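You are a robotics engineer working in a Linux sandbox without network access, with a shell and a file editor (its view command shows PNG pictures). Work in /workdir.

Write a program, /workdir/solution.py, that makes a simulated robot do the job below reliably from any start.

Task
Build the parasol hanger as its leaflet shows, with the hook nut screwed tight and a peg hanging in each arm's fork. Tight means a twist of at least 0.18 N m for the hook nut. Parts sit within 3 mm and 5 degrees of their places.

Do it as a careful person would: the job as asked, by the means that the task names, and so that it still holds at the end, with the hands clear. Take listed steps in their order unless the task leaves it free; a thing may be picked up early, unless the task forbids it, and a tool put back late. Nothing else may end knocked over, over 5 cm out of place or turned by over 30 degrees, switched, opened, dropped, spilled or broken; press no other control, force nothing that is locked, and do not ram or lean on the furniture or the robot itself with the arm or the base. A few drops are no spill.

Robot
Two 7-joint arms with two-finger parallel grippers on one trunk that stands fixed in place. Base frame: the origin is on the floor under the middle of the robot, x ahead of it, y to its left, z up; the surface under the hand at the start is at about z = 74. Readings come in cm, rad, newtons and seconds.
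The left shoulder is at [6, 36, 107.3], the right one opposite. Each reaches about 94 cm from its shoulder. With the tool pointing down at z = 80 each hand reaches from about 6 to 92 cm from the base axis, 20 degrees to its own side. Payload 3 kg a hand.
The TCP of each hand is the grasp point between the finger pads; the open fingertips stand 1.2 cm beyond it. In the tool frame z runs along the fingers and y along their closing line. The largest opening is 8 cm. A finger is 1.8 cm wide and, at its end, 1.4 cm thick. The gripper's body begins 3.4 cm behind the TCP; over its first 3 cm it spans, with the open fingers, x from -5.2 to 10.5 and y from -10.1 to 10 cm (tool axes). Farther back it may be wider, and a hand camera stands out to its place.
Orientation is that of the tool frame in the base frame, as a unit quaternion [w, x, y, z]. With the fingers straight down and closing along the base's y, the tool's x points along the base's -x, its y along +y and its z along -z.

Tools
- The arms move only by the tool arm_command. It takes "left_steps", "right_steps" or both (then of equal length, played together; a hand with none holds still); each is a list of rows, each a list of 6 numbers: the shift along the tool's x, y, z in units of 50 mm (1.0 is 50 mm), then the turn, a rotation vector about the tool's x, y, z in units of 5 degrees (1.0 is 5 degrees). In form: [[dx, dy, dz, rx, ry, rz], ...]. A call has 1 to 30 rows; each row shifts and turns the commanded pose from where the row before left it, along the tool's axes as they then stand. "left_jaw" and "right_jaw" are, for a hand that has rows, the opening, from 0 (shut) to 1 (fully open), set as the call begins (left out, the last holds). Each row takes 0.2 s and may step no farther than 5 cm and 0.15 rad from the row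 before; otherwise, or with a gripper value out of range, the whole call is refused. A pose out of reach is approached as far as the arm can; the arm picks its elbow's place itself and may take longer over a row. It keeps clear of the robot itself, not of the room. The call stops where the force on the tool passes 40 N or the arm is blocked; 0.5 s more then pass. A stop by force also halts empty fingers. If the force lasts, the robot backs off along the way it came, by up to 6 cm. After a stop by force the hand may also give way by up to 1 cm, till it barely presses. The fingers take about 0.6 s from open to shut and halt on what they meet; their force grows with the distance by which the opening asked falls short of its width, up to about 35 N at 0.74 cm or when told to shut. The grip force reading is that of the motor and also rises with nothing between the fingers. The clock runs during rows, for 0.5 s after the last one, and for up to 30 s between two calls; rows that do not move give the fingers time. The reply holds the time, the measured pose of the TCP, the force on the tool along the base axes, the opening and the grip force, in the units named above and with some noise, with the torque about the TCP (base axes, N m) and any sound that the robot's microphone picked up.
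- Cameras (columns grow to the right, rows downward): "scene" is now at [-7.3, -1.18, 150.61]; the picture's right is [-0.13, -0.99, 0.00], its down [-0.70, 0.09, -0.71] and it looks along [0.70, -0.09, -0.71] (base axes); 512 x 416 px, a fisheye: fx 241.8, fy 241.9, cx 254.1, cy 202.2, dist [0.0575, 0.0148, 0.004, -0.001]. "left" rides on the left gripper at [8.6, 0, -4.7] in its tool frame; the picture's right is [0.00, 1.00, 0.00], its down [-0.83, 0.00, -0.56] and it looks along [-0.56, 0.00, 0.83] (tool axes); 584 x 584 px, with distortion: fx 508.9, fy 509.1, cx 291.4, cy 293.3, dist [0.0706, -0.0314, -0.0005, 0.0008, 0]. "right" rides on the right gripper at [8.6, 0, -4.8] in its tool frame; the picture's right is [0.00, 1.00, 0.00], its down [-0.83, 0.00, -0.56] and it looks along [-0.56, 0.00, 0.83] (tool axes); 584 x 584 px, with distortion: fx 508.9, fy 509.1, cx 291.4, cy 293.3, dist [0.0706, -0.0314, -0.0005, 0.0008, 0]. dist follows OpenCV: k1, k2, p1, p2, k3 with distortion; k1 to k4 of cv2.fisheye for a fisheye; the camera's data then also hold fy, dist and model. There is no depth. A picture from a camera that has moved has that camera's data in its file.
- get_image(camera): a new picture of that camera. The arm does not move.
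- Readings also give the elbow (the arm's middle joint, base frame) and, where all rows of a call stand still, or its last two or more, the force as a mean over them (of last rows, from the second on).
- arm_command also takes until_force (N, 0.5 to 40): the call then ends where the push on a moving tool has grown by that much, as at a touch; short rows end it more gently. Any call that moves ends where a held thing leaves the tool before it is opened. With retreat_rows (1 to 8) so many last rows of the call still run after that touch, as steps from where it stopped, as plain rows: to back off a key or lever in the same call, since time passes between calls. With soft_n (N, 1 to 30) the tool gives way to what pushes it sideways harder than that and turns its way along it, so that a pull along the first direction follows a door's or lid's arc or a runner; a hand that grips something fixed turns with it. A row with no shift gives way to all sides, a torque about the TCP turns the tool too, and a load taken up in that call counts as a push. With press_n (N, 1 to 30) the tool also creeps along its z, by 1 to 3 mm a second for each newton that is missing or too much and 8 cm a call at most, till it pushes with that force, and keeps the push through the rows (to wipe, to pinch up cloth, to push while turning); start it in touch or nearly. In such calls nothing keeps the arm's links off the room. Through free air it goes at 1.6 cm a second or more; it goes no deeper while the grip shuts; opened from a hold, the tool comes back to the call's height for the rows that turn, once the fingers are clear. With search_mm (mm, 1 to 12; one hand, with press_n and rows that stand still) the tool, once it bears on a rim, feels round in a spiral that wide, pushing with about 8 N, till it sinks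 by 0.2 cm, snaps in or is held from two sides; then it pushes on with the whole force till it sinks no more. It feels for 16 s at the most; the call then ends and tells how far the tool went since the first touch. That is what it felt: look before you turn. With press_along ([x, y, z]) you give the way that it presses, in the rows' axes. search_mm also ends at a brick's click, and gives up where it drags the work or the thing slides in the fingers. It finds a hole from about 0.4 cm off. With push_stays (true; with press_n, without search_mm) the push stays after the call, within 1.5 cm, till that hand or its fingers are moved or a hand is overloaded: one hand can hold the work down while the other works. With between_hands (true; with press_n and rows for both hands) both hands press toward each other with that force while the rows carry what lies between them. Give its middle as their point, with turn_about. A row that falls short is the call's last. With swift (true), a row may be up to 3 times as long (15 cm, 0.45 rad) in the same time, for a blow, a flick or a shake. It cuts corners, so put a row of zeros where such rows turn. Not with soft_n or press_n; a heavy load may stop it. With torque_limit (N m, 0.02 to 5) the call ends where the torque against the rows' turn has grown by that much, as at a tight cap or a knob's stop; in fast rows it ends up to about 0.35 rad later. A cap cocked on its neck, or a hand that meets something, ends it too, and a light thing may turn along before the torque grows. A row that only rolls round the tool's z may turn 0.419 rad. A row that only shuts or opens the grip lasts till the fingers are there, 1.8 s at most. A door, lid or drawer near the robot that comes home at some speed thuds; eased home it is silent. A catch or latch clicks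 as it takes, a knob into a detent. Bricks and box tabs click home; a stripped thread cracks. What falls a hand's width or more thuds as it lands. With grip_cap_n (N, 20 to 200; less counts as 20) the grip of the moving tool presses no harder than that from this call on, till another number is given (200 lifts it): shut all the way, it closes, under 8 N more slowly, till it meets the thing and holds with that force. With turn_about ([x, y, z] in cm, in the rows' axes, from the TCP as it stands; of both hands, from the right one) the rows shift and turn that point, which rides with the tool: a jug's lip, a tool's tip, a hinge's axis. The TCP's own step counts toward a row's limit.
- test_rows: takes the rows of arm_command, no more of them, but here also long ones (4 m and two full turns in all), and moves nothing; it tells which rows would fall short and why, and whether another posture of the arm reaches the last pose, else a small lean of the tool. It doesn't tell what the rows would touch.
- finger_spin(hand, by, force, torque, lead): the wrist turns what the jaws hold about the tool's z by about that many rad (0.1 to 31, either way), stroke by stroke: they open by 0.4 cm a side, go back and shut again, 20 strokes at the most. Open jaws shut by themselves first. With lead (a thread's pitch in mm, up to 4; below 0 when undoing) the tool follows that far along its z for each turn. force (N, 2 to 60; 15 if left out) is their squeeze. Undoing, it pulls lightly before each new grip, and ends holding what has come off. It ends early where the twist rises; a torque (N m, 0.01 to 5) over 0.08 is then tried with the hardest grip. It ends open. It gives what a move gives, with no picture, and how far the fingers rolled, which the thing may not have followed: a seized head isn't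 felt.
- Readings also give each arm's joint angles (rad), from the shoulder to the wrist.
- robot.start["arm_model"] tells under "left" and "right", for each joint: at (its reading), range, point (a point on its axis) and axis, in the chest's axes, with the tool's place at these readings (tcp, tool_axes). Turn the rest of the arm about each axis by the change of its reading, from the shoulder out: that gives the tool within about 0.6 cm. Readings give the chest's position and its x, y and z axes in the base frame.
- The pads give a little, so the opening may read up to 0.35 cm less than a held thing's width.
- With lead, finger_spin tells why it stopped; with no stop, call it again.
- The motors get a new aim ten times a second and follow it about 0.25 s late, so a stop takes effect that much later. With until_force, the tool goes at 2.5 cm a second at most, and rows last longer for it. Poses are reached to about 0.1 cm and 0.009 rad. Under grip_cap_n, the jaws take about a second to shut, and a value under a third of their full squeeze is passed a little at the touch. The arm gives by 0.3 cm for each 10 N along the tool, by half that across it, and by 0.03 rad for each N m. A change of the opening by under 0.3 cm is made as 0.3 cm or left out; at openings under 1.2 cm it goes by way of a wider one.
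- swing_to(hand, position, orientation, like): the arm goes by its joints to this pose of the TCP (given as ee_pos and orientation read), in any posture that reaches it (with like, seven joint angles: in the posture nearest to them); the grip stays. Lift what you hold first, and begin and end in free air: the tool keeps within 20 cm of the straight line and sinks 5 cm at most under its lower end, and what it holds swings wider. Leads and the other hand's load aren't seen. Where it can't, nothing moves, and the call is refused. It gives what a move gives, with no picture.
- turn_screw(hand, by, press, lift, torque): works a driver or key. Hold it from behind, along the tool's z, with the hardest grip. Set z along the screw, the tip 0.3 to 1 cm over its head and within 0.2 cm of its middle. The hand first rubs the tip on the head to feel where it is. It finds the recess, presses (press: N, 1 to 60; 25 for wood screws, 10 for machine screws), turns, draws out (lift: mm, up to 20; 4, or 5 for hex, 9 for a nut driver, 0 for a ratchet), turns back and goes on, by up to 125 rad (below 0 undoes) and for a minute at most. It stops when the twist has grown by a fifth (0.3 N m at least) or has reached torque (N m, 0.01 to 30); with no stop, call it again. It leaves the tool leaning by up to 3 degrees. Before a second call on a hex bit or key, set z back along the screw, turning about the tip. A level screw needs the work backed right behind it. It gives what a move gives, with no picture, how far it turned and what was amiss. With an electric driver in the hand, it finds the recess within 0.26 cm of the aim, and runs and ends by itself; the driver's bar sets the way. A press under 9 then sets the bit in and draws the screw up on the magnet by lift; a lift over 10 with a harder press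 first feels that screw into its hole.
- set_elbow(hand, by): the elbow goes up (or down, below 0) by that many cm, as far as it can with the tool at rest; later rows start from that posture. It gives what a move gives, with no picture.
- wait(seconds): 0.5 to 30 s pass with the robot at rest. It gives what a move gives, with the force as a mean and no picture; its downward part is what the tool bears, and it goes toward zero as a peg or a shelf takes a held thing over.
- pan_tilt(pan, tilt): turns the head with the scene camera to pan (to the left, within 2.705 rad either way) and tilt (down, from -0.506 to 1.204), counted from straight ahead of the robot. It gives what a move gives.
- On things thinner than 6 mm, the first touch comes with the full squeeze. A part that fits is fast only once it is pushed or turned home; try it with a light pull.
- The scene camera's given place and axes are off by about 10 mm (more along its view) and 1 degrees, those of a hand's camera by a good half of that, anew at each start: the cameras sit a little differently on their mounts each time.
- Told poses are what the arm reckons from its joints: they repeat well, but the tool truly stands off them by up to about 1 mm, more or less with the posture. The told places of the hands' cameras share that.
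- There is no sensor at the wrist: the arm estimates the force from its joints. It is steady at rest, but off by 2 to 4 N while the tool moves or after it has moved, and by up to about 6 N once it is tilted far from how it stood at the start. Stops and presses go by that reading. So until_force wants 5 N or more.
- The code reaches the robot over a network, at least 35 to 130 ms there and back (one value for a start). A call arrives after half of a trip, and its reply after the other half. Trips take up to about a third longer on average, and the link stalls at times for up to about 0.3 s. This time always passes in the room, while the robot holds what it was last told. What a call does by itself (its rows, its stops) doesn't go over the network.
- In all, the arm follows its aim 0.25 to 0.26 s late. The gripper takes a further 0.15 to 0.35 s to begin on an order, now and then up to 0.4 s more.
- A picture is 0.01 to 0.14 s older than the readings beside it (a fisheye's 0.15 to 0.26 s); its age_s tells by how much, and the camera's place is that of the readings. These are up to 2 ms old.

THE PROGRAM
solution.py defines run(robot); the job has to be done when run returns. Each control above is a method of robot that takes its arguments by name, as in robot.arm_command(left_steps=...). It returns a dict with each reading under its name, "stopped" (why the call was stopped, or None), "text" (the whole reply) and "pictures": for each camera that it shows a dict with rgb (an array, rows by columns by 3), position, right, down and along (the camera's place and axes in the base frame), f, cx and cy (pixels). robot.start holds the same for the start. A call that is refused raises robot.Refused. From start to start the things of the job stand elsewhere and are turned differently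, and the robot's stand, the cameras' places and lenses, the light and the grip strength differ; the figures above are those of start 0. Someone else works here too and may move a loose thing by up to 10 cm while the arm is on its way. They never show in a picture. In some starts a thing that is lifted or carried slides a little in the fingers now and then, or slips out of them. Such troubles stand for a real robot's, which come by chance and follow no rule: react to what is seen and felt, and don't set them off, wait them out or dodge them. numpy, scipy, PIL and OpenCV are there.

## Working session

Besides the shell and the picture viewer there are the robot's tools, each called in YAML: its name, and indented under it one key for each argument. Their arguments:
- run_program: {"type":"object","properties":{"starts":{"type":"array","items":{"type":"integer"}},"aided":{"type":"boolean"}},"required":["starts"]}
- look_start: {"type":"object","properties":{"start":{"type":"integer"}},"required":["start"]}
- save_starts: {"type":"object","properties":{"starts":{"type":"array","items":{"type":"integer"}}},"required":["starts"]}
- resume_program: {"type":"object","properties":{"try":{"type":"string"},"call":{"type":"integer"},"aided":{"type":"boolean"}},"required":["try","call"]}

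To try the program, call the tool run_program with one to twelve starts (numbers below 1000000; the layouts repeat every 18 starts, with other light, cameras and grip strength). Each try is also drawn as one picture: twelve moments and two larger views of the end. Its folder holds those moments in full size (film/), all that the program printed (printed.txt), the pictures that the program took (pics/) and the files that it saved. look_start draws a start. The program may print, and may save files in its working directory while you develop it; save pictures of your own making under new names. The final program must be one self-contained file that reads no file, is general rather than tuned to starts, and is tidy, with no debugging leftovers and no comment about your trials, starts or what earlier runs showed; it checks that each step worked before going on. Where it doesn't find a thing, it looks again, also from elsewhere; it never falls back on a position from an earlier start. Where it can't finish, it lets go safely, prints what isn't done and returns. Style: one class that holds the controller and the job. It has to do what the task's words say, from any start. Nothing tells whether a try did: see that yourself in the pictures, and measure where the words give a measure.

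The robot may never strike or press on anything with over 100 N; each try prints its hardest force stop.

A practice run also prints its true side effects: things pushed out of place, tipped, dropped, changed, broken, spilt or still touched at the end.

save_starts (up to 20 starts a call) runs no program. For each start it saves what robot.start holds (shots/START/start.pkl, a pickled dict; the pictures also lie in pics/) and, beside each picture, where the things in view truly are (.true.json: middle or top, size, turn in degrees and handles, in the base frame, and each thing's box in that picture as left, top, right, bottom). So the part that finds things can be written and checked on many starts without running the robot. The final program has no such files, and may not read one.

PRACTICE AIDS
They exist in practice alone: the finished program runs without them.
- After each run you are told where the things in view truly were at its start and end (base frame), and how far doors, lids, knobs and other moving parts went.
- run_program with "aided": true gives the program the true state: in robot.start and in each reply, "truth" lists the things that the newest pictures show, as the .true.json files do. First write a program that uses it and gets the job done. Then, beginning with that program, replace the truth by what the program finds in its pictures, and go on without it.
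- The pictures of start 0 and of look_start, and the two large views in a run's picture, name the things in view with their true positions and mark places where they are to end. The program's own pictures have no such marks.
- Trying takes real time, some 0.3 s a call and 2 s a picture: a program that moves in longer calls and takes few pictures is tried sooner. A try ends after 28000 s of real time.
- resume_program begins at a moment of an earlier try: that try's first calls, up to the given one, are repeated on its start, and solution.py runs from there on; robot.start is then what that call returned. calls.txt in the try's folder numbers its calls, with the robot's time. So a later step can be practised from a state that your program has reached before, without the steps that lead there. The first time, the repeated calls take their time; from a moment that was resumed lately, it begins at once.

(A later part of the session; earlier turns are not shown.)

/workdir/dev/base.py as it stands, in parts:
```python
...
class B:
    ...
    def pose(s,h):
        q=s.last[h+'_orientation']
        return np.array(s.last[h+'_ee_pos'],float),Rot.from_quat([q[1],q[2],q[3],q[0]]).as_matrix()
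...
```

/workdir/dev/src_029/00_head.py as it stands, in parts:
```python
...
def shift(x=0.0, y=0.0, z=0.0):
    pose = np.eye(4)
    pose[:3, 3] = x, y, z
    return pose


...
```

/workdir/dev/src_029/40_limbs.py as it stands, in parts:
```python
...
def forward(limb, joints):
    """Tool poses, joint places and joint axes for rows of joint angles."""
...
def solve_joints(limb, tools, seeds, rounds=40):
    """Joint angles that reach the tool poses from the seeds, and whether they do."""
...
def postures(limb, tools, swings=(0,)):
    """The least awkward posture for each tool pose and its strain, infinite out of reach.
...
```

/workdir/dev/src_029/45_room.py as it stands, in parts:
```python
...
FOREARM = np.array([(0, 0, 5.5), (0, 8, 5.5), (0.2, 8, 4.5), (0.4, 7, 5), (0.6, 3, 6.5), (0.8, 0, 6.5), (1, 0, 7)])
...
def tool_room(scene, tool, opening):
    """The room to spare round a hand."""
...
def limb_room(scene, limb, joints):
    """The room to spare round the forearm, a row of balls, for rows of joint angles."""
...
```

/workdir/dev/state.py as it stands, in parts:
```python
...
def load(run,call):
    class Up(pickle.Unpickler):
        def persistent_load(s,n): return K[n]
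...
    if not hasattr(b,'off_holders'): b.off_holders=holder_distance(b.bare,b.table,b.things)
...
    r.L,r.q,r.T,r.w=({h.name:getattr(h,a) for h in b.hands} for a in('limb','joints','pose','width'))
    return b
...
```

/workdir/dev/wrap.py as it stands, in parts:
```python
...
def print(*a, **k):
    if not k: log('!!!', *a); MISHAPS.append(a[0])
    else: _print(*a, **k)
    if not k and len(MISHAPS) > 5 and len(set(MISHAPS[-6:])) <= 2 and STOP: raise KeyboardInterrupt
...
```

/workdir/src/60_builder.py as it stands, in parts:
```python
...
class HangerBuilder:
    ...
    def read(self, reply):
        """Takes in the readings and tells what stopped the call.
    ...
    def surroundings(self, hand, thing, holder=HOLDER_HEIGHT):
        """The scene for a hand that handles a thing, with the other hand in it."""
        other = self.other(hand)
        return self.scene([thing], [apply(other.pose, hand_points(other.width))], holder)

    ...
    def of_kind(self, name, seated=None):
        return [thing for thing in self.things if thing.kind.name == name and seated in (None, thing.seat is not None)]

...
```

```bash
cd /workdir; cat src/40_limbs.py src/45_room.py
```

```text
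# ---------------------------------------------------------------- the robot's arms

STRAIGHT_ELBOW = 0.5    # rad: the elbow's reading when the arm is stretched out


def make_limb(model, chest):
    """An arm's joints in the base frame, from the robot's description of them."""
    axes = unit(np.array(model["axis"]) @ chest[:3, :3].T)
    low, high = np.transpose(model["range"])
    low[3] = max(low[3], STRAIGHT_ELBOW)
    return Record(at=np.array(model["at"]), low=low, high=high, axes=axes, points=apply(chest, model["point"]),
                  skews=np.cross(np.eye(3), axes[:, None]),
                  tool=chest @ frame(model["tcp"], np.transpose(model["tool_axes"])))


def forward(limb, joints):
    """Tool poses, joint places and joint axes for rows of joint angles."""
    angle = (np.atleast_2d(joints) - limb.at)[..., None, None]
    turns = np.eye(3) + np.sin(angle) * limb.skews + (1 - np.cos(angle)) * (limb.skews @ limb.skews)
    steps = np.tile(np.eye(4), turns.shape[:2] + (1, 1))
    steps[..., :3, :3] = turns
    steps[..., :3, 3] = limb.points - np.einsum("nkij,kj->nki", turns, limb.points)
    for k in range(1, 7):
        steps[:, k] = steps[:, k - 1] @ steps[:, k]
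    points = np.einsum("nkij,kj->nki", steps[..., :3, :3], limb.points) + steps[..., :3, 3]
    return steps[:, 6] @ limb.tool, points, np.einsum("nkij,kj->nki", steps[..., :3, :3], limb.axes)


def strain(limb, joints):
    """How awkward postures are, and the slope of that: joints near their stops, an elbow swung out."""
    room_low, room_high = joints - limb.low, limb.high - joints
    near_low, near_high = np.maximum(0.5 - room_low, 0), np.maximum(0.5 - room_high, 0)
    swung = joints * (0, 0, 0.5, 0, 0.15, 0, 0)
    return np.sum(8 * (near_low ** 2 + near_high ** 2) + swung * joints, axis=-1), 16 * (near_high - near_low) + 2 * swung


def solve_joints(limb, tools, seeds, rounds=40):
    """Joint angles that reach the tool poses from the seeds, and whether they do."""
    joints = np.array(seeds, float)
    for left in range(rounds, -1, -1):
        now, points, axes = forward(limb, joints)
        error = np.hstack([(tools[:, :3, 3] - now[:, :3, 3]) / 40,
                           Rotation.from_matrix(tools[:, :3, :3] @ now[:, :3, :3].swapaxes(1, 2)).as_rotvec()])
        if not left:
            return joints, norm(error, axis=1) < 0.002
        effects = np.concatenate([np.cross(axes, now[:, None, :3, 3] - points) / 40, axes], axis=2)
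        jacobian = effects.swapaxes(1, 2)
        effects = effects * np.clip(np.minimum(joints - limb.low, limb.high - joints) / 0.4, 0, 1)[..., None] ** 2
        ease = np.clip(-0.12 * strain(limb, joints)[1], -0.1, 0.1) * (left > 6)
        wanted = error[..., None] - jacobian @ ease[..., None]
        step = ease + (effects @ np.linalg.solve(jacobian @ effects + 0.0005 * np.eye(6), wanted))[..., 0]
        step /= np.maximum(np.abs(step).max(axis=1, keepdims=True) / 0.5, 1)
        joints = np.clip(joints + step, limb.low + 0.08, limb.high - 0.08)


def postures(limb, tools, swings=(0,)):
    """The least awkward posture for each tool pose and its strain, infinite out of reach.

    The search sets out from postures with the elbow swung out by each of those angles.
    """
    tools = np.asarray(tools)
    wrists = tools[:, :3, 3] - 20 * tools[:, :3, 2] - limb.points[0]
    seeds = np.array([[(-0.5 * swing, 0.4, swing, 1.6, 0, 1.1, roll)] * len(tools) for swing in swings
                      for roll in limb.low[6] + np.array([0.15, 0.5, 0.85]) * (limb.high - limb.low)[6]])
    seeds[..., 0] += np.arctan2(wrists[:, 1], wrists[:, 0]) * limb.axes[0, 2]
    joints, reached = solve_joints(limb, np.tile(tools, (len(seeds), 1, 1)), seeds.reshape(-1, 7))
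    cost = np.where(reached, strain(limb, joints)[0], np.inf).reshape(len(seeds), -1)
    return joints.reshape(seeds.shape)[cost.argmin(axis=0), np.arange(len(tools))], cost.min(axis=0)


# ---------------------------------------------------------------- keeping clear

BODY = np.array([((-2.1, -10.2, -6.4), (2.1, 10.2, -3.4)), ((-3.2, -10.4, -11), (3.2, 10.4, -6.4)),
                 ((-3.2, -8.7, -14.5), (3.2, 8.7, -11)), ((-5.2, -1.6, -8), (0, 1.6, -4.3)),
                 ((7, -1.7, -7.5), (10.6, 1.7, -3.4)), ((2, -1.3, -10), (8, 1.3, -5.5)), ((-4.2, -4.2, -29), (4.2, 4.2, -10.5))])
FINGER = np.array([((-0.9, 0, 0.7), (0.9, 1.4, 1.2)), ((-1.35, 0, -0.7), (1.35, 1.45, 0.7)),
                   ((-1.35, 0, -3.4), (1.35, 2.6, -0.7))])
FOREARM = np.array([(0, 0, 5.5), (0, 8, 5.5), (0.2, 8, 4.5), (0.4, 7, 5), (0.6, 3, 6.5), (0.8, 0, 6.5), (1, 0, 7)])
HOLDER_HEIGHT = 3.6    # the tallest of the parts' holders, which are seen only as edges on the table
HOLDER_BASE = 1.2    # the height of their base plates


def fill(boxes, step):
    return np.vstack([box(*(np.linspace(low, high, int((high - low) / step) + 2) for low, high in limits.T)) for limits in boxes])


BODY_POINTS, FINGER_POINTS = fill(BODY, 1.5), fill(FINGER, 0.5)


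def finger_points(opening):
    return np.vstack(mirrored(FINGER_POINTS + (0, opening / 2, 0), Y))


def hand_points(opening):
    return np.vstack([BODY_POINTS, finger_points(opening)])


def distance_to(boxes, points):
    outside = np.maximum(np.maximum(boxes[:, 0] - points[:, None], points[:, None] - boxes[:, 1]), 0)
    return np.sqrt(np.einsum("nki,nki->nk", outside, outside).min(initial=1e4))


def hand_room(points, opening):
    """The room to spare between a hand and points in its tool frame; below 0 they are too near."""
    beside = np.column_stack([points[:, 0], np.abs(points[:, 1]) - opening / 2, points[:, 2]])
    return min(distance_to(BODY, points) - 0.35, 3 * distance_to(FINGER, beside[points[:, 2] > -6]) - 0.75)


def cells_under(points):
    return tuple(np.clip(np.int32((points[:, :2] - GROUND[0, 0]) / CELL + 0.5), 0, np.array(GROUND.shape[:2]) - 1).T)


def distance_map(points):
    """For each cell of the table, how far it is from the nearest cell under one of the points."""
    free = np.ones(GROUND.shape[:2], np.uint8)
    free[cells_under(points)] = 0
    return cv2.distanceTransform(free, cv2.DIST_L2, 3) * CELL


def tool_room(scene, tool, opening):
    """The room to spare round a hand."""
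    if apply(tool, finger_points(opening))[:, 2].min() < scene.table - 0.15:
        return -1.0
    body = apply(tool, BODY_POINTS)
    room = np.min(body[:, 2] - scene.holder * (scene.off_holders[cells_under(body)] < 0.7)) - scene.table - 0.4
    if room < 0:
        return room
    near = scene.tree.data[scene.tree.query_ball_point(apply(tool, (0, 0, -11)), 21, return_sorted=False)]
    near = apply(inv(tool), near)
    return min(2 * room, hand_room(near[np.all(np.abs(near[:, :2] - (2.5, 0)) < (11.5, 13.5), axis=1)], opening), 3)


def meets_holder(scene, tool, opening):
    """Whether the fingertips would come down where a holder's base plate may lie."""
    points = apply(tool, finger_points(opening))
    return np.any((points[:, 2] < scene.table + HOLDER_BASE) & (scene.off_holders[cells_under(points)] == 0))


def limb_room(scene, limb, joints):
    """The room to spare round the forearm, a row of balls, for rows of joint angles."""
    _, points, axes = forward(limb, joints)
    wrist, elbow, side = points[:, 5, None], points[:, 3, None], axes[:, 5, None]
    centres = wrist + FOREARM[:, :1] * (elbow - wrist) + FOREARM[:, 1:2] * side
    gaps = np.minimum(scene.tree.query(centres, distance_upper_bound=12)[0], centres[..., 2] - scene.table - HOLDER_HEIGHT)
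    return np.min(gaps - FOREARM[:, 2], axis=1) - 0.8


def way_costs(scene, limb, ways, openings):
    """What it costs an arm to follow each way, a list of tool poses: infinite if it cannot."""
    ways = np.asarray(ways)
    joints, costs = postures(limb, ways[:, 0])
    least = np.full(len(ways), np.inf)
    for k in range(ways.shape[1]):
        open_ways = np.flatnonzero(np.isfinite(costs))
        if not len(open_ways):
            break
        joints[open_ways], reached = solve_joints(limb, ways[open_ways, k], joints[open_ways], 14 if k else 0)
        room = np.minimum([tool_room(scene, ways[i, k], openings[i]) for i in open_ways], limb_room(scene, limb, joints[open_ways]))
        least[open_ways] = np.minimum(least[open_ways], room)
        costs[open_ways[~reached | (room <= 0)]] = np.inf
    return costs + 1.5 * np.maximum(1.8 - least, 0) ** 2


def backed_off(poses):
    """A way with two more poses, by which the hand comes to its far end."""
    return poses + [poses[-1] @ shift(z=-6), poses[-1] @ shift(z=-12)]


def swing_room(scene, limb, first, last, opening, load, needed):
    """The least room to spare while the joints go straight from first to last with a load of points."""
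    joints = np.linspace(first, last, int(np.abs(last - first).max() / 0.07) + 3)
    tools = forward(limb, joints)[0]
    carried = np.vstack([apply(tool, load) for tool in tools])
    room = min(limb_room(scene, limb, joints).min(), scene.tree.query(carried, distance_upper_bound=9)[0].min() - 0.5,
               carried[:, 2].min() - scene.table - HOLDER_HEIGHT + 0.5)
    for tool in tools:
        if room > needed:
            room = min(room, tool_room(scene, tool, opening))
    return room


def tops(skin):
    """Places on top of a thing, about a finger's width apart."""
    places = []
    for point in skin[np.argsort(norm(skin - skin.mean(axis=0), axis=1))]:
        if all(norm(point[:2] - place[:2]) > 2 for place in places):
            near = skin[norm(skin[:, :2] - point[:2], axis=1) < 1.2]
            places.append(np.r_[near[:, :2].mean(axis=0), near[:, 2].max()])
    return places


def covered(thing, others):
    """Whether another thing lies on this one."""
    skin = apply(thing.pose, thing.kind.model.skin)
    tree = cKDTree(skin[:, :2])
    for other in others:
        points = apply(other.pose, other.kind.model.skin)
        pairs = tree.sparse_distance_matrix(cKDTree(points[:, :2]), 0.3, output_type="ndarray")
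        if len(pairs) > 20 and 0.3 < np.mean(points[pairs["j"], 2] - skin[pairs["i"], 2]) < 6:
            return True
    return False


def bare_ground(views, table, known):
    """For each cell of the table, how far it is from edges that no known thing accounts for."""
    edges = []
    for view in views:
        shade = cv2.GaussianBlur(np.log(view.rgb + 10), (0, 0), 1.2)
        edges.append(np.hypot(cv2.Sobel(shade, -1, 1, 0), cv2.Sobel(shade, -1, 0, 1)).max(axis=2))
    others = [(thing.kind.model, thing.pose) for thing in known]
    masks = [cv2.erode(open_ground(view, table, others), np.ones((3, 3))) for view in views]
    busy = plan_view(views, edges, masks, table)[0]
    seen = plan_view(views, edges, [open_ground(view, table, ()) for view in views], table)[1]
    return cv2.distanceTransform(np.uint8(seen & (busy < 0.25)), cv2.DIST_L2, 3) * CELL


def holder_distance(bare, table, known):
    """For each cell of the table, how far it is from a holder: a wide patch of edges that are not a lying thing's shadow."""
    def disc(radius):
        return cv2.getStructuringElement(cv2.MORPH_ELLIPSE, (2 * round(radius / CELL) + 1,) * 2)

    skins = [apply(thing.pose, thing.kind.model.skin) - (0, 0, table) for thing in known]
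    away = distance_map(np.vstack([[(0, 0, 0)]] + [skin for skin in skins if skin[:, 2].min() < 0.3 and skin[:, 2].max() < 6]))
    patches = cv2.morphologyEx(np.uint8((bare == 0) & (away > 1.3)), cv2.MORPH_CLOSE, disc(2.7)) * (away > 0.3)
    return cv2.distanceTransform(1 - cv2.morphologyEx(patches, cv2.MORPH_OPEN, disc(1.8)), cv2.DIST_L2, 3) * CELL
```

```bash
cd /workdir; cat dev/state.py; ls runs/029_start106 | head -30; ls runs/029_start106/film; grep -n "forearm" runs/029_start106/log.txt | head -2 | cut -c1-900; grep -c "forearm\|leant" runs/*/log.txt | grep -v ":0"
```

```text
"""helpers to load a run's checkpoint into the dry builder"""
import sys; A=sys.argv[1:]; sys.argv=sys.argv[:1]; exec(open('/workdir/dev/plan.py').read()); n=0
def load(run,call):
    class Up(pickle.Unpickler):
        def persistent_load(s,n): return K[n]
    b=Dry.__new__(Dry); vars(b).update(Up(open(f'/workdir/runs/{run}/state_{call}.pkl','rb')).load()); b.kinds=K; b.out=['']; b.missed=getattr(b,'missed',[])
    if not hasattr(b,'off_holders'): b.off_holders=holder_distance(b.bare,b.table,b.things)
    r=b.robot=Fake.__new__(Fake); r.short=0; r.want=0
    r.L,r.q,r.T,r.w=({h.name:getattr(h,a) for h in b.hands} for a in('limb','joints','pose','width'))
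    return b
def why_route(b,h,g):
    sc=b.surroundings(h,h.held); load=apply(inv(h.grip.pose), h.held.kind.model.skin[::2]) if h.held else np.array([(0,0,-2)])
    (q,),(c,)=postures(h.limb,[g]); print(h.name,'from',h.pose[:3,3],'goal',g[:3,3],'z',g[:3,2],'x',g[:3,0],'cost',c,'q',q,'now',h.joints)
    e1=b.exits(h,sc,load,h.pose,h.joints); e2=b.exits(h,sc,load,g,q)
    print(' out',[e[0] for e in e1],'in',[e[0] for e in e2])
    print(' room at in',[round(swing_room(sc,h.limb,e[2],e[2],h.width,load,0),1) for e in e2],'out',[round(swing_room(sc,h.limb,e[2],e[2],h.width,load,0),1) for e in e1])
    print(' limb',[limb_room(sc,h.limb,e[2][None]).round(1)[0] for e in e2],'tool',[round(tool_room(sc,e[1],h.width),1) for e in e2])
    print(' best swing',max(swing_room(sc,h.limb,a[2],e[2],h.width,load,0) for a in e1 for e in e2))
calls.txt
dump.pkl
film
film.png
log.txt
pics
printed.txt
solution.py
state_0.pkl
state_200.pkl
state_241.pkl
state_249.pkl
state_254.pkl
state_259.pkl
state_264.pkl
state_61.pkl
00_0s.png
01_24s.png
02_42s.png
03_64s.png
04_114s.png
05_174s.png
06_220s.png
07_291s.png
08_382s.png
09_476s.png
10_560s.png
11_689s.png
330:   #249 591.8 arm_c l 9 {'until_force': 10} [93.92, 38.64, 86.49] F [0.0, 0.4, -0.4] Tz 0.08 w 8.0 stopped in row 7 (left hand): the arm was blocked (forearm on something outside); the commanded pose is now the measured one the left forearm leant on something, up to 46 N hardest press of base, trunk or arm so far: 45 N stops so far: 1 stopped in row 7 (left hand): the arm was blocked (forearm on something outside); the commanded pose is now the measured one 
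333:   #250 592.9 wait l   [93.87, 38.71, 86.58] F [0.8, 0.6, 1.3] Tz -0.04 w 8.0  the left forearm leant on something, up to 8 N hardest press of base, trunk or arm so far: 45 N stops so far: 1 
runs/029_start106/log.txt:17
runs/029_start84/log.txt:2
```

```bash
cd /workdir; cat dev/wrap.py
```

```text
# ================= development wrapper (not part of the final program)
import pickle, time, base64, zlib, traceback, warnings
warnings.simplefilter('ignore')
LOG = None
def log(*a):
    print(*a, file=LOG, flush=True)
def P(T):
    return '[%.2f %.2f %.2f|%.1f %.1f %.1f]' % (*T[:3, 3], *Rotation.from_matrix(T[:3, :3]).as_euler('xyz', True))
class Proxy:
    def __init__(s, r): s.r = r; s.start = r.start; s.Refused = r.Refused; s.n = CALL0; s.pic = 0; s.truth = {}; s.t = 0
    def __getattr__(s, name):
        def f(**k):
            try: r = getattr(s.r, name)(**k)
            except s.r.Refused as e: log('   REFUSED', name, e); raise
            s.n += 1
            for t in r.get('truth') or []: s.truth[t['name'], tuple(t['centre'])] = t
            if name == 'get_image': s.pic += 1; s.last = r; log('   #%d pic' % s.n, k['camera']); return r
            s.t = r['t']
            h = k.get('hand') or ('left' if 'left_steps' in k else 'right' if 'right_steps' in k else s.h); s.h = h
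            o = {a: b for a, b in k.items() if a not in ('hand', 'position', 'orientation', 'like', 'seconds') and 'steps' not in a}
            n = len(k.get(h + '_steps', []))
            extra = [l for l in r['text'].split('\n') if not l.startswith(('t:', 'left_', 'right_', 'chest', 'head', 'truth', 'left joints', 'right joints'))]
            log('   #%d %.1f' % (s.n, r['t']), name[:5], h[0], n or '', o or '', r[h + '_ee_pos'], 'F', r[h + '_force'], 'Tz', r[h + '_ft_torque'][2], 'w', r[h + '_gripper_width'], r['stopped'] or '', __import__('re').sub(r'stops so far: \d+, the hardest at \d+ N', '', ' '.join(extra))[:260],
                'dq %.2f' % np.abs(np.array(k['like']) - r[h + '_joint angles']).max() if 'like' in k else '')
            return r
        return f
def describe(x):
    if isinstance(x, np.ndarray) and x.shape == (4, 4): return P(x)
    if isinstance(x, Record):
        if hasattr(x, 'limb'): return x.name
        if hasattr(x, 'support'): return 'fit%s sup %.2f n%d sd %s' % (P(x.pose), x.support, x.count, np.round(np.sqrt(x.covariance.diagonal()) * [1, 1, 1, 57, 57, 57], 2))
        if hasattr(x, 'passing'): return 'plan(%s %s %s cost %.1f %s)' % (describe(x.thing), x.hand.name, P(x.grip.pose), x.cost, x.passing and (P(x.passing.grip.pose), P(x.passing.meeting)))
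        if hasattr(x, 'lost'): return x.kind.name + P(x.pose)
        if hasattr(x, 'opening'): return 'grip' + P(x.pose)
        if hasattr(x, 'offset'): return 'seat' + P(x.parent.pose @ x.offset)
    if isinstance(x, tuple) and len(x) == 3 and np.isscalar(x[0]): return '%.2f %.2f %.1f' % x
    if isinstance(x, (list, tuple)): return '(%d)' % len(x)
    if isinstance(x, Record): return ''
    return str(x)[:50]
def traced(name):
    f = getattr(HangerBuilder, name)
    def g(self, *a, **k):
        t = time.process_time()
        if name not in QUIET: log('>', name, *map(describe, a))
        th = a[0].held if name == 'measure_load' else a[0] if a else ''
        before, pose0 = describe(th), getattr(th, 'pose', None)
        r = f(self, *a, **k)
        if name in QUIET and name != 'look': log(' =', name, before, '->', describe(r), '%.1fs' % (time.process_time() - t))
        if name in ('measure', 'measure_load') and DUMP:
            FITS.append(dict(call=self.robot.n, kind=th.kind.name, before=pose0, pose=r.pose, support=r.support, spread=a[2] if name == 'measure' else None,
                             others=[(o.kind.name, o.pose) for o in self.things if o is not th and not o.lost], views=[a[1].serial], held=name != 'measure'))
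        if name == 'take_stock': log('   STOCK table %.2f' % self.table, *[describe(t) + ('*' if t.seat else '') for t in self.things])
        if name == 'look' and DUMP:
            r.serial = len(VIEWS); p = self.robot.last['pictures'][a[0].name]
            VIEWS.append(dict(call=self.robot.n, hand=a[0].name, tool=r.tool, mount=a[0].mount, width=a[0].width, truth=self.robot.last.get('truth'), pic={**p, 'rgb': cv2.imencode('.png', p['rgb'])[1]}))
        return r
    setattr(HangerBuilder, name, g)
FITS, VIEWS, DUMP, MISHAPS = [], [], True, []
QUIET = ('measure', 'measure_load', 'direct_plan', 'passing_plan', 'look', 'line_up', 'misplacement')
for _n in QUIET + ('calibrate', 'take_stock', 'put_aside', 'survey', 'grasp', 'release', 'insert', 'set_down', 'add', 'restage', 'tighten', 'settle', 'feel', 'hand_over', 'push_home', 'confirm', 'clear_way', 'inspect', 'drag'):
    if hasattr(HangerBuilder, _n): traced(_n)
def save_state(b):
    class Pk(pickle.Pickler):
        def persistent_id(s, o):
            return o.name if isinstance(o, Record) and hasattr(o, 'rests') else None
    with open('state_%d.pkl' % b.robot.n, 'wb') as f: Pk(f).dump({k: v for k, v in vars(b).items() if k not in ('robot', 'kinds')})
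    log('CHECKPOINT', b.robot.n)
def load_state(b, data):
    import io
    class Up(pickle.Unpickler):
        def persistent_load(s, n): return b.kinds[n]
    vars(b).update(Up(io.BytesIO(data)).load())
def checkpointed(name):
    f = getattr(HangerBuilder, name)
    def g(self, *a, **k):
        save_state(self)
        if STOP and self.robot.t > STOP: raise KeyboardInterrupt
        return f(self, *a, **k)
    setattr(HangerBuilder, name, g)
checkpointed('work')
_print = print
def print(*a, **k):
    if not k: log('!!!', *a); MISHAPS.append(a[0])
    else: _print(*a, **k)
    if not k and len(MISHAPS) > 5 and len(set(MISHAPS[-6:])) <= 2 and STOP: raise KeyboardInterrupt
def run(robot):
    global LOG
    LOG = open('log.txt', 'w'); t0 = time.time()
    try:
        if STATE:
            b = HangerBuilder.__new__(HangerBuilder); b.robot = Proxy(robot); b.kinds = make_kinds()
            load_state(b, zlib.decompress(base64.b64decode(STATE)))
            b.robot.h = 'left'
            b.used_spots = getattr(b, 'used_spots', []); b.cleared = getattr(b, 'cleared', 0); b.missed = getattr(b, 'missed', [])
            if not hasattr(b, 'off_holders'): b.off_holders = holder_distance(b.bare, b.table, b.things)
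            b.read(b.robot.wait(seconds=0.5))
            RESUME(b)
        else:
            b = HangerBuilder(Proxy(robot)); b.robot.h = 'left'; MAIN(b)
    except BaseException:
        log(traceback.format_exc()); _print(traceback.format_exc().strip().split('\n')[-1][:150])
    log('END real %.0f cpu %.0f' % (time.time() - t0, time.process_time()))
    for t in b.things: log('  ', describe(t), t.seat is not None, t.lost, t.seat and t.seat.home)
    pickle.dump(dict(fits=FITS, views=VIEWS), open('dump.pkl', 'wb'))
def MAIN(b): b.build()
def RESUME(b): b.build()
```

```bash
cd /workdir; export OMP_NUM_THREADS=1 OPENBLAS_NUM_THREADS=1; grep -n "leant" runs/029_start84/log.txt | cut -c1-420; cat > /tmp/e.py <<'E'
exec(open('/workdir/dev/state.py').read())
np.set_printoptions(precision=2,suppress=True)
b=load('029_start106',249); h=b.hands[0]
nut=b.of_kind('nut')[0]
print('actual',h.joints,h.pose[:3,3],h.pose[:3,2],h.pose[:3,0],h.pose[:3,1])
sc=b.surroundings(h,nut)
(q,),(c,)=postures(h.limb,[b.goal]); print('plan',q,c,b.goal[:3,3])
for j in (h.joints,q):
    _,pts,ax=forward(h.limb,j)
    print(limb_room(sc,h.limb,j[None]),tool_room(sc,h.pose,8)); print(pts[0,3],pts[0,5],pts[0,6],ax[0,5],ax[0,4])
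    wrist,elbow,side=pts[0,5],pts[0,3],ax[0,5]
    cen=wrist+FOREARM[:,:1]*(elbow-wrist)+FOREARM[:,1:2]*side
    d,i=sc.tree.query(cen)
    for c_,d_,i_,f in zip(cen,d,i,FOREARM): print('  ',c_,round(d_-f[2],1),sc.tree.data[i_], round(c_[2]-f[2]-74,1))
E
python /tmp/e.py
```

```text
254:   #182 382.9 arm_c l 9 {'until_force': 8} [75.5, -11.15, 80.11] F [1.2, 1.3, -1.4] Tz 0.17 w 7.15 stopped in row 6 (left hand): the arm was blocked (forearm on something outside); the commanded pose is now the measured one the left forearm leant on something, up to 46 N hardest press of base, trunk or arm so far: 46 N stops so far: 1 stopped in row 6 (left hand): the arm was blocked (forearm on something outside
255:   #183 383.9 arm_c l 2  [74.96, -10.62, 82.89] F [1.8, 0.2, -1.7] Tz 0.06 w 7.15  the left forearm leant on something, up to 10 N hardest press of base, trunk or arm so far: 46 N stops so far: 1 
0.8288514614105225
actual [-0.05  1.15  0.03  1.03 -0.11  0.33 -3.  ] [93.92 38.64 86.49] [ 0.6   0.04 -0.8 ] [0.8  0.07 0.6 ] [ 0.08 -1.    0.01]
plan [-0.03  1.2  -0.01  1.02 -0.06  0.3  -3.04] 0.0005970717206540998 [93.33 38.75 82.97]
[3.49] 1.791357179209133
[ 38.18  37.34 112.78] [74.49 38.37 97.84] [87.94 38.26 94.51] [0.03 1.   0.07] [-0.82 -0.02  0.57]
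   [74.49 38.37 97.84] 4.3 [73.85 30.37 92.24] 18.3
   [74.7  46.35 98.39] 11.6 [73.85 30.37 92.24] 18.9
   [ 67.44  46.14 101.38] 14.8 [73.85 30.37 92.24] 22.9
   [ 60.15  44.94 104.3 ] 18.3 [73.42 30.1  92.25] 25.3
   [ 52.78  40.74 107.01] 21.0 [73.42 30.1  92.25] 26.5
   [ 45.44  37.55 109.79] 27.2 [54.24 32.16 77.69] 29.3
   [ 38.18  37.34 112.78] 31.9 [54.24 32.16 77.69] 31.8
[1.85] 1.791357179209133
[ 38.44  36.92 111.06] [74.06 38.17 94.57] [87.47 38.31 91.06] [0.01 1.   0.06] [-0.8  -0.03  0.6 ]
   [74.06 38.17 94.57] 2.6 [73.85 30.37 92.24] 15.1
   [74.11 46.16 95.03] 10.5 [73.3  30.99 90.  ] 15.5
   [66.99 45.91 98.33] 13.5 [73.85 30.37 92.24] 19.8
   [ 59.86  44.66 101.57] 17.0 [73.42 30.1  92.25] 22.6
   [ 52.71  40.42 104.64] 19.7 [73.42 30.1  92.25] 24.1
   [ 45.57  37.17 107.76] 25.2 [54.24 32.16 77.69] 27.3
   [ 38.44  36.92 111.06] 30.2 [54.24 32.16 77.69] 30.1
```

View /workdir/runs/029_start106/film/11_689s.png

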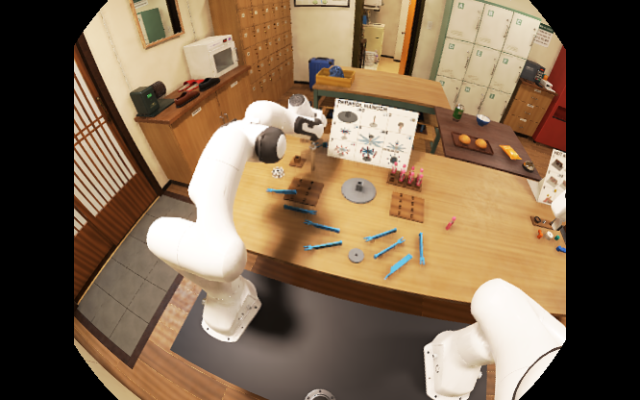

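```bash
cd /workdir; export OMP_NUM_THREADS=1 OPENBLAS_NUM_THREADS=1; python - <<'E'
from PIL import Image
a=Image.open('runs/029_start106/film/11_689s.png').crop((130,60,400,330)).resize((810,810),Image.LANCZOS)
b=Image.open('runs/029_start106/film/00_0s.png').crop((100,40,570,400)).resize((1057,810),Image.LANCZOS)
c=Image.new('RGB',(810+1057,810)); c.paste(a,(0,0)); c.paste(b,(810,0)); c.save('v/a.png')
E
dev/lg 029_start84 174 190 260; ls runs/029_start84/state*; ls runs/029_start84/film
```

```text
> clear_way
> add hub
 = direct_plan (4) -> plan(hub[75.10 -10.43 74.15|0.5 0.0 1.6] left [0.00 0.00 1.91|180.0 -12.0 -45.0] cost 5.3 None) 0.4s
> grasp left hub[75.10 -10.43 74.15|0.5 0.0 1.6] grip[0.00 0.00 1.91|180.0 -12.0 -45.0] [0.00 0.00 7.00|0.0 0.0 0.0]
 #175 369.0 l 1 {'left_jaw': 0.9025} [60.85, -9.14, 95.35] F [0.8, -1.1, -0.8] Tz 0.06 w 7.15 
 #176 370.1 l 2 [60.82, -9.12, 99.39] F [2.2, -1.7, -1.8] Tz 0.0 w 7.15 
 #177 374.2 swing l [75.1, -10.46, 87.08] F [-0.1, -0.4, -1.1] Tz 0.09 w 7.15 dq 0.03
 #178 376.6 l 9 {'uf': 10} [75.07, -10.44, 83.16] F [1.5, -0.2, 0.0] Tz 0.22 w 7.15 
 = measure hub[75.10 -10.43 74.15|0.5 0.0 1.6] -> fit[74.94 -10.63 74.10|0.4 -0.0 1.8] sup 0.72 n1205
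 #181 381.3 l 1 [74.94, -10.74, 80.36] F [0.6, 1.0, -1.1] Tz 0.05 w 7.15 
 #182 382.9 l 9 {'uf': 8} [75.5, -11.15, 80.11] F [1.2, 1.3, -1.4] Tz 0.17 w 7.15 stopped in row 6 (left hand): the arm was blocked (forearm on something outside); the commanded pose is now the measured one the left forearm leant on something, up to 46 N harde
 #183 383.9 l 2 [74.96, -10.62, 82.89] F [1.8, 0.2, -1.7] Tz 0.06 w 7.15 the left forearm leant on something, up to 10 N hardest press of base, trunk or arm so far: 46 N stops so far: 1 
!!! Mishap: the hub was missed by the fingers
CHECKPOINT 183
> survey
 #185 386.2 l 1 {'left_jaw': 1.0} [74.95, -10.61, 82.84] F [2.1, 0.4, -1.4] Tz -0.02 w 7.97 hardest press of base, trunk or arm so far: 46 N stops so far: 1 
 #186 388.3 r 1 {'right_jaw': 1.0} [28.04, -50.06, 115.97] F [1.0, -1.9, 1.2] Tz 0.02 w 7.99 hardest press of base, trunk or arm so far: 46 N stops so far: 1 
 #187 391.4 swing l [68.94, 14.14, 103.34] F [3.6, -0.4, -0.6] Tz 0.13 w 7.97 hardest press of base, trunk or arm so far: 46 N stops so far: 1 dq 0.01
 #188 394.3 swing l [44.93, 34.0, 117.84] F [3.6, -0.4, -2.4] Tz -0.06 w 7.97 hardest press of base, trunk or arm so far: 46 N stops so far: 1 dq 0.06
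runs/029_start84/state_0.pkl
runs/029_start84/state_173.pkl
runs/029_start84/state_183.pkl
runs/029_start84/state_224.pkl
runs/029_start84/state_268.pkl
runs/029_start84/state_296.pkl
runs/029_start84/state_321.pkl
runs/029_start84/state_362.pkl
runs/029_start84/state_391.pkl
runs/029_start84/state_433.pkl
runs/029_start84/state_467.pkl
runs/029_start84/state_509.pkl
runs/029_start84/state_540.pkl
runs/029_start84/state_570.pkl
runs/029_start84/state_576.pkl
runs/029_start84/state_59.pkl
runs/029_start84/state_603.pkl
runs/029_start84/state_686.pkl
runs/029_start84/state_715.pkl
runs/029_start84/state_745.pkl
runs/029_start84/state_774.pkl
runs/029_start84/state_805.pkl
runs/029_start84/state_835.pkl
runs/029_start84/state_869.pkl
runs/029_start84/state_900.pkl
runs/029_start84/state_923.pkl
runs/029_start84/state_951.pkl
00_0s.png
01_35s.png
02_115s.png
03_191s.png
04_279s.png
05_436s.png
06_619s.png
07_953s.png
08_1116s.png
09_1307s.png
10_1608s.png
11_1842s.png
```

View /workdir/v/a.png

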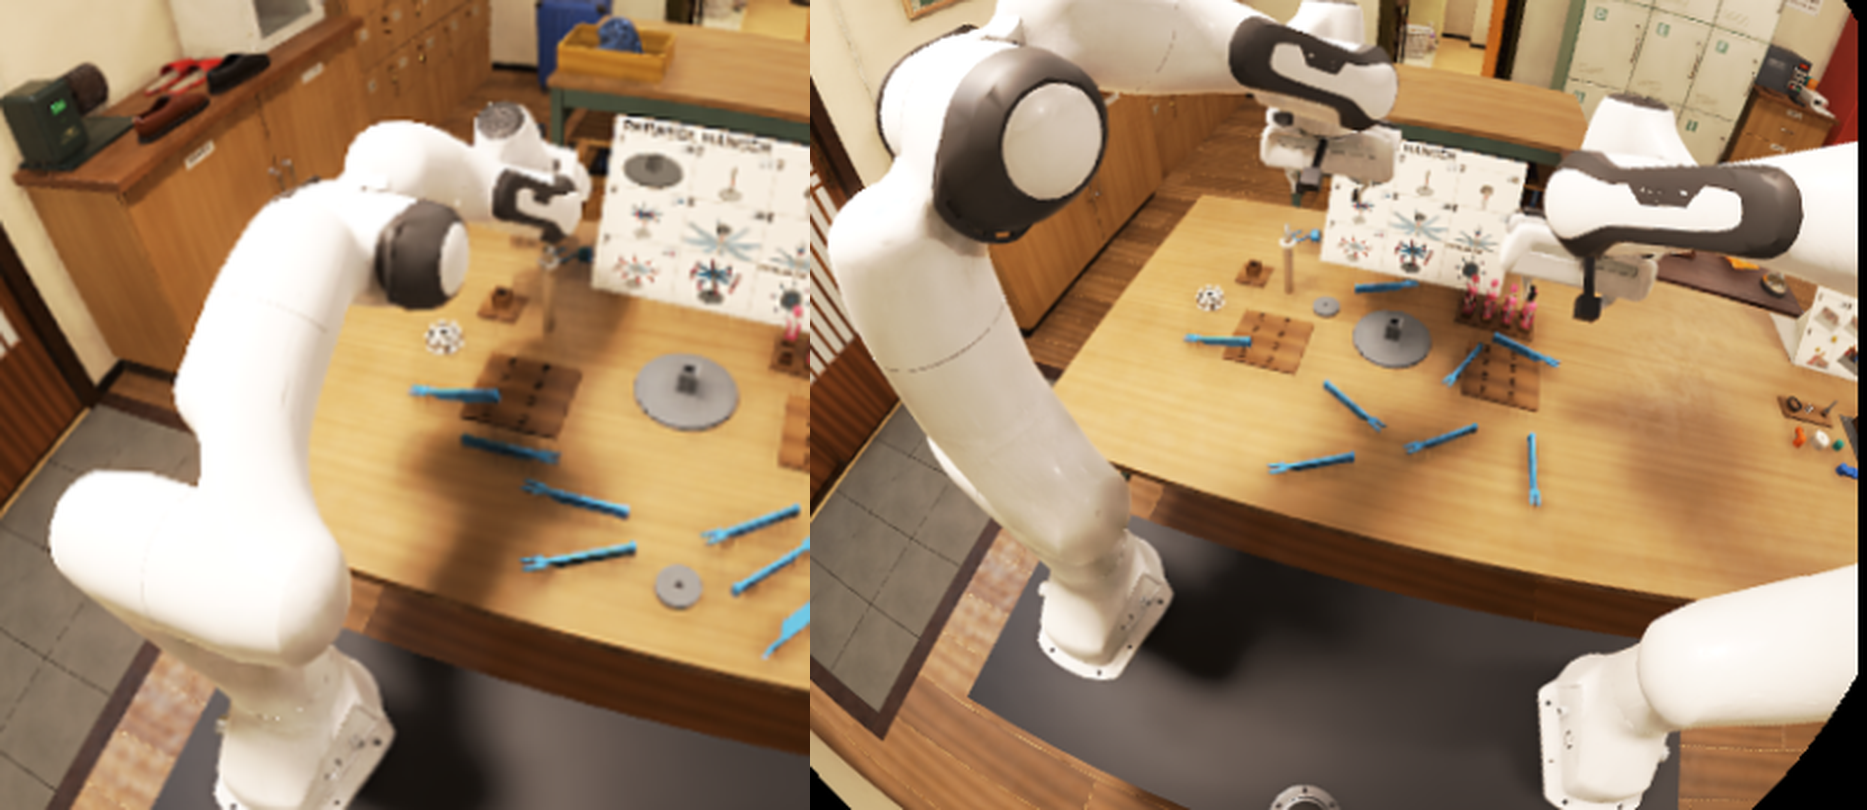

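```bash
cd /workdir; export OMP_NUM_THREADS=1 OPENBLAS_NUM_THREADS=1; cat > /tmp/e.py <<'E'
exec(open('/workdir/dev/state.py').read())
np.set_printoptions(precision=2,suppress=True)
for run,call,nm in (('029_start106',249,'nut'),('029_start84',183,'hub')):
    b=load(run,call); h=b.hands[0]
    th=b.of_kind(nm)[0]
    if nm=='hub':
        for x in b.hands: print(x.name,x.limb.axes, x.limb.points, x.limb.low,x.limb.high, x.limb.at)
        T=shift(75.5-h.pose[0,3],-11.15-h.pose[1,3],80.11-h.pose[2,3])@h.pose
        j=solve_joints(h.limb,T[None],[h.joints],6)[0][0]
    else: j=h.joints
    sc=b.surroundings(h,th)
    _,pts,ax=forward(h.limb,j)
    for s in (1,-1):
        wrist,elbow,side=pts[0,5],pts[0,3],ax[0,5]*s
        cen=wrist+FOREARM[:,:1]*(elbow-wrist)+FOREARM[:,1:2]*side
        d,i=sc.tree.query(cen)
        print(run,s,j,(d-FOREARM[:,2]).round(1), sc.tree.data[i[(d-FOREARM[:,2]).argmin()]],wrist,side)
E
python /tmp/e.py
```

```text
1.3061747550964355
029_start106 1 [-0.05  1.15  0.03  1.03 -0.11  0.33 -3.  ] [ 4.3 11.6 14.8 18.3 21.  27.2 31.9] [73.85 30.37 92.24] [74.49 38.37 97.84] [0.03 1.   0.07]
029_start106 -1 [-0.05  1.15  0.03  1.03 -0.11  0.33 -3.  ] [ 4.3 -0.4  5.8 12.6 19.2 27.2 31.9] [73.98 30.27 92.24] [74.49 38.37 97.84] [-0.03 -1.   -0.07]
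left [[ 0.    0.   -1.  ]
 [ 0.24  0.97  0.  ]
 [-0.32  0.08 -0.94]
 [ 0.34  0.94 -0.04]
 [-0.88  0.34  0.32]
 [ 0.36  0.93 -0.  ]
 [ 0.    0.    1.  ]] [[  6.    36.02 107.29]
 [  6.    36.02 107.29]
 [ 16.19  33.55 137.1 ]
 [ 23.47  30.77 134.38]
 [ 60.02  17.15 129.89]
 [ 60.02  17.15 129.89]
 [ 68.24  14.   119.18]] [-2.86 -1.73 -2.86  0.5  -2.86 -0.58 -3.65] [2.86 1.73 2.86 3.04 2.86 3.12 2.08] [ 0.24  0.34  0.12  1.56 -0.04  1.24  0.36]
right [[ 0.    0.    1.  ]
 [ 0.15  0.99  0.  ]
 [-0.19  0.03  0.98]
 [ 0.14  0.99 -0.  ]
 [ 0.78 -0.11 -0.62]
 [ 0.15  0.99  0.  ]
 [ 0.    0.   -1.  ]] [[  5.98 -35.98 107.29]
 [  5.98 -35.98 107.29]
 [  0.06 -35.06 138.32]
 [  8.08 -36.21 139.88]
 [ 42.99 -41.31 122.61]
 [ 42.99 -41.31 122.61]
 [ 51.7  -42.58 111.91]] [-2.86 -1.73 -2.86  0.5  -2.86 -0.58 -3.65] [2.86 1.73 2.86 3.04 2.86 3.12 2.08] [-0.15 -0.19  0.01  2.43  0.    0.9  -0.14]
029_start84 1 [ 0.51  1.38  0.22  0.58 -0.22  0.99 -3.26] [ 3.3 10.5 13.4 16.9 19.8 21.9 23.1] [61.22 -9.01 93.48] [65.48 -3.27 98.68] [ 0.6   0.8  -0.02]
029_start84 -1 [ 0.51  1.38  0.22  0.58 -0.22  0.99 -3.26] [ 3.3 -0.1  5.4 12.  18.3 21.9 23.1] [60.76 -9.38 93.48] [65.48 -3.27 98.68] [-0.6  -0.8   0.02]
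```

```bash
cd /workdir; grep -h "Mishap" runs/02[4569]_start*/log.txt | sed 's/.*Mishap: //; s/left\|right/X/' | sort | uniq -c | sort -rn; cat dev/ms; W=150 dev/ms 029_start93 029_start92 029_start82
```

```text
     27 the arm was missed by the fingers
     14 the arm needs another grip than was planned
     10 the nut needs another grip than was planned
      9 the nut is not where it was
      6 the arm is not where it was
      5 the peg cannot be taken where it seems to lie
      5 the arm did not stay where it was put
      5 the X hand met something on its way in
      4 {mishap}")
      4 the nut slipped out of the X hand
      4 the nut did not stay where it was put
      3 the peg slipped out of the X hand
      3 the nut is held so that it cannot be put in
      3 the disc slipped out of the X hand
      3 the arm slipped out of the X hand
      3 the X arm was stopped on its way
      2 the peg needs another grip than was planned
      2 the nut was missed by the fingers
      2 the nut cannot be passed to the other hand
      2 the hub slipped out of the X hand
      2 the hub is not where it was
      2 the disc is slipping in the X hand
      1 the nut does not come tight
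      1 the hub was missed by the fingers
      1 the arm is held so that it cannot be put in
      1 the X hand met something as it drew back
#!/bin/bash
# ms RUN... : mishaps with their call numbers
for r in "$@"; do echo "== $r"; awk '/^   #/{n=substr($1,2)+0} /^!!!/{sub("!!! Mishap: the ","");if($0!=last)printf "%d:%s; ", n, $0; last=$0} /^END/{print}' /workdir/runs/$r/log.txt | cut -c1-${W:-900}; done
== 029_start93
186:arm was missed by the fingers; 622:nut does not come tight; END real 2817 cpu 533
== 029_start92
275:arm was missed by the fingers; 920:arm is not where it was; END real 2993 cpu 633
== 029_start82
273:arm needs another grip than was planned; 382:arm was missed by the fingers; END real 2415 cpu 425
```

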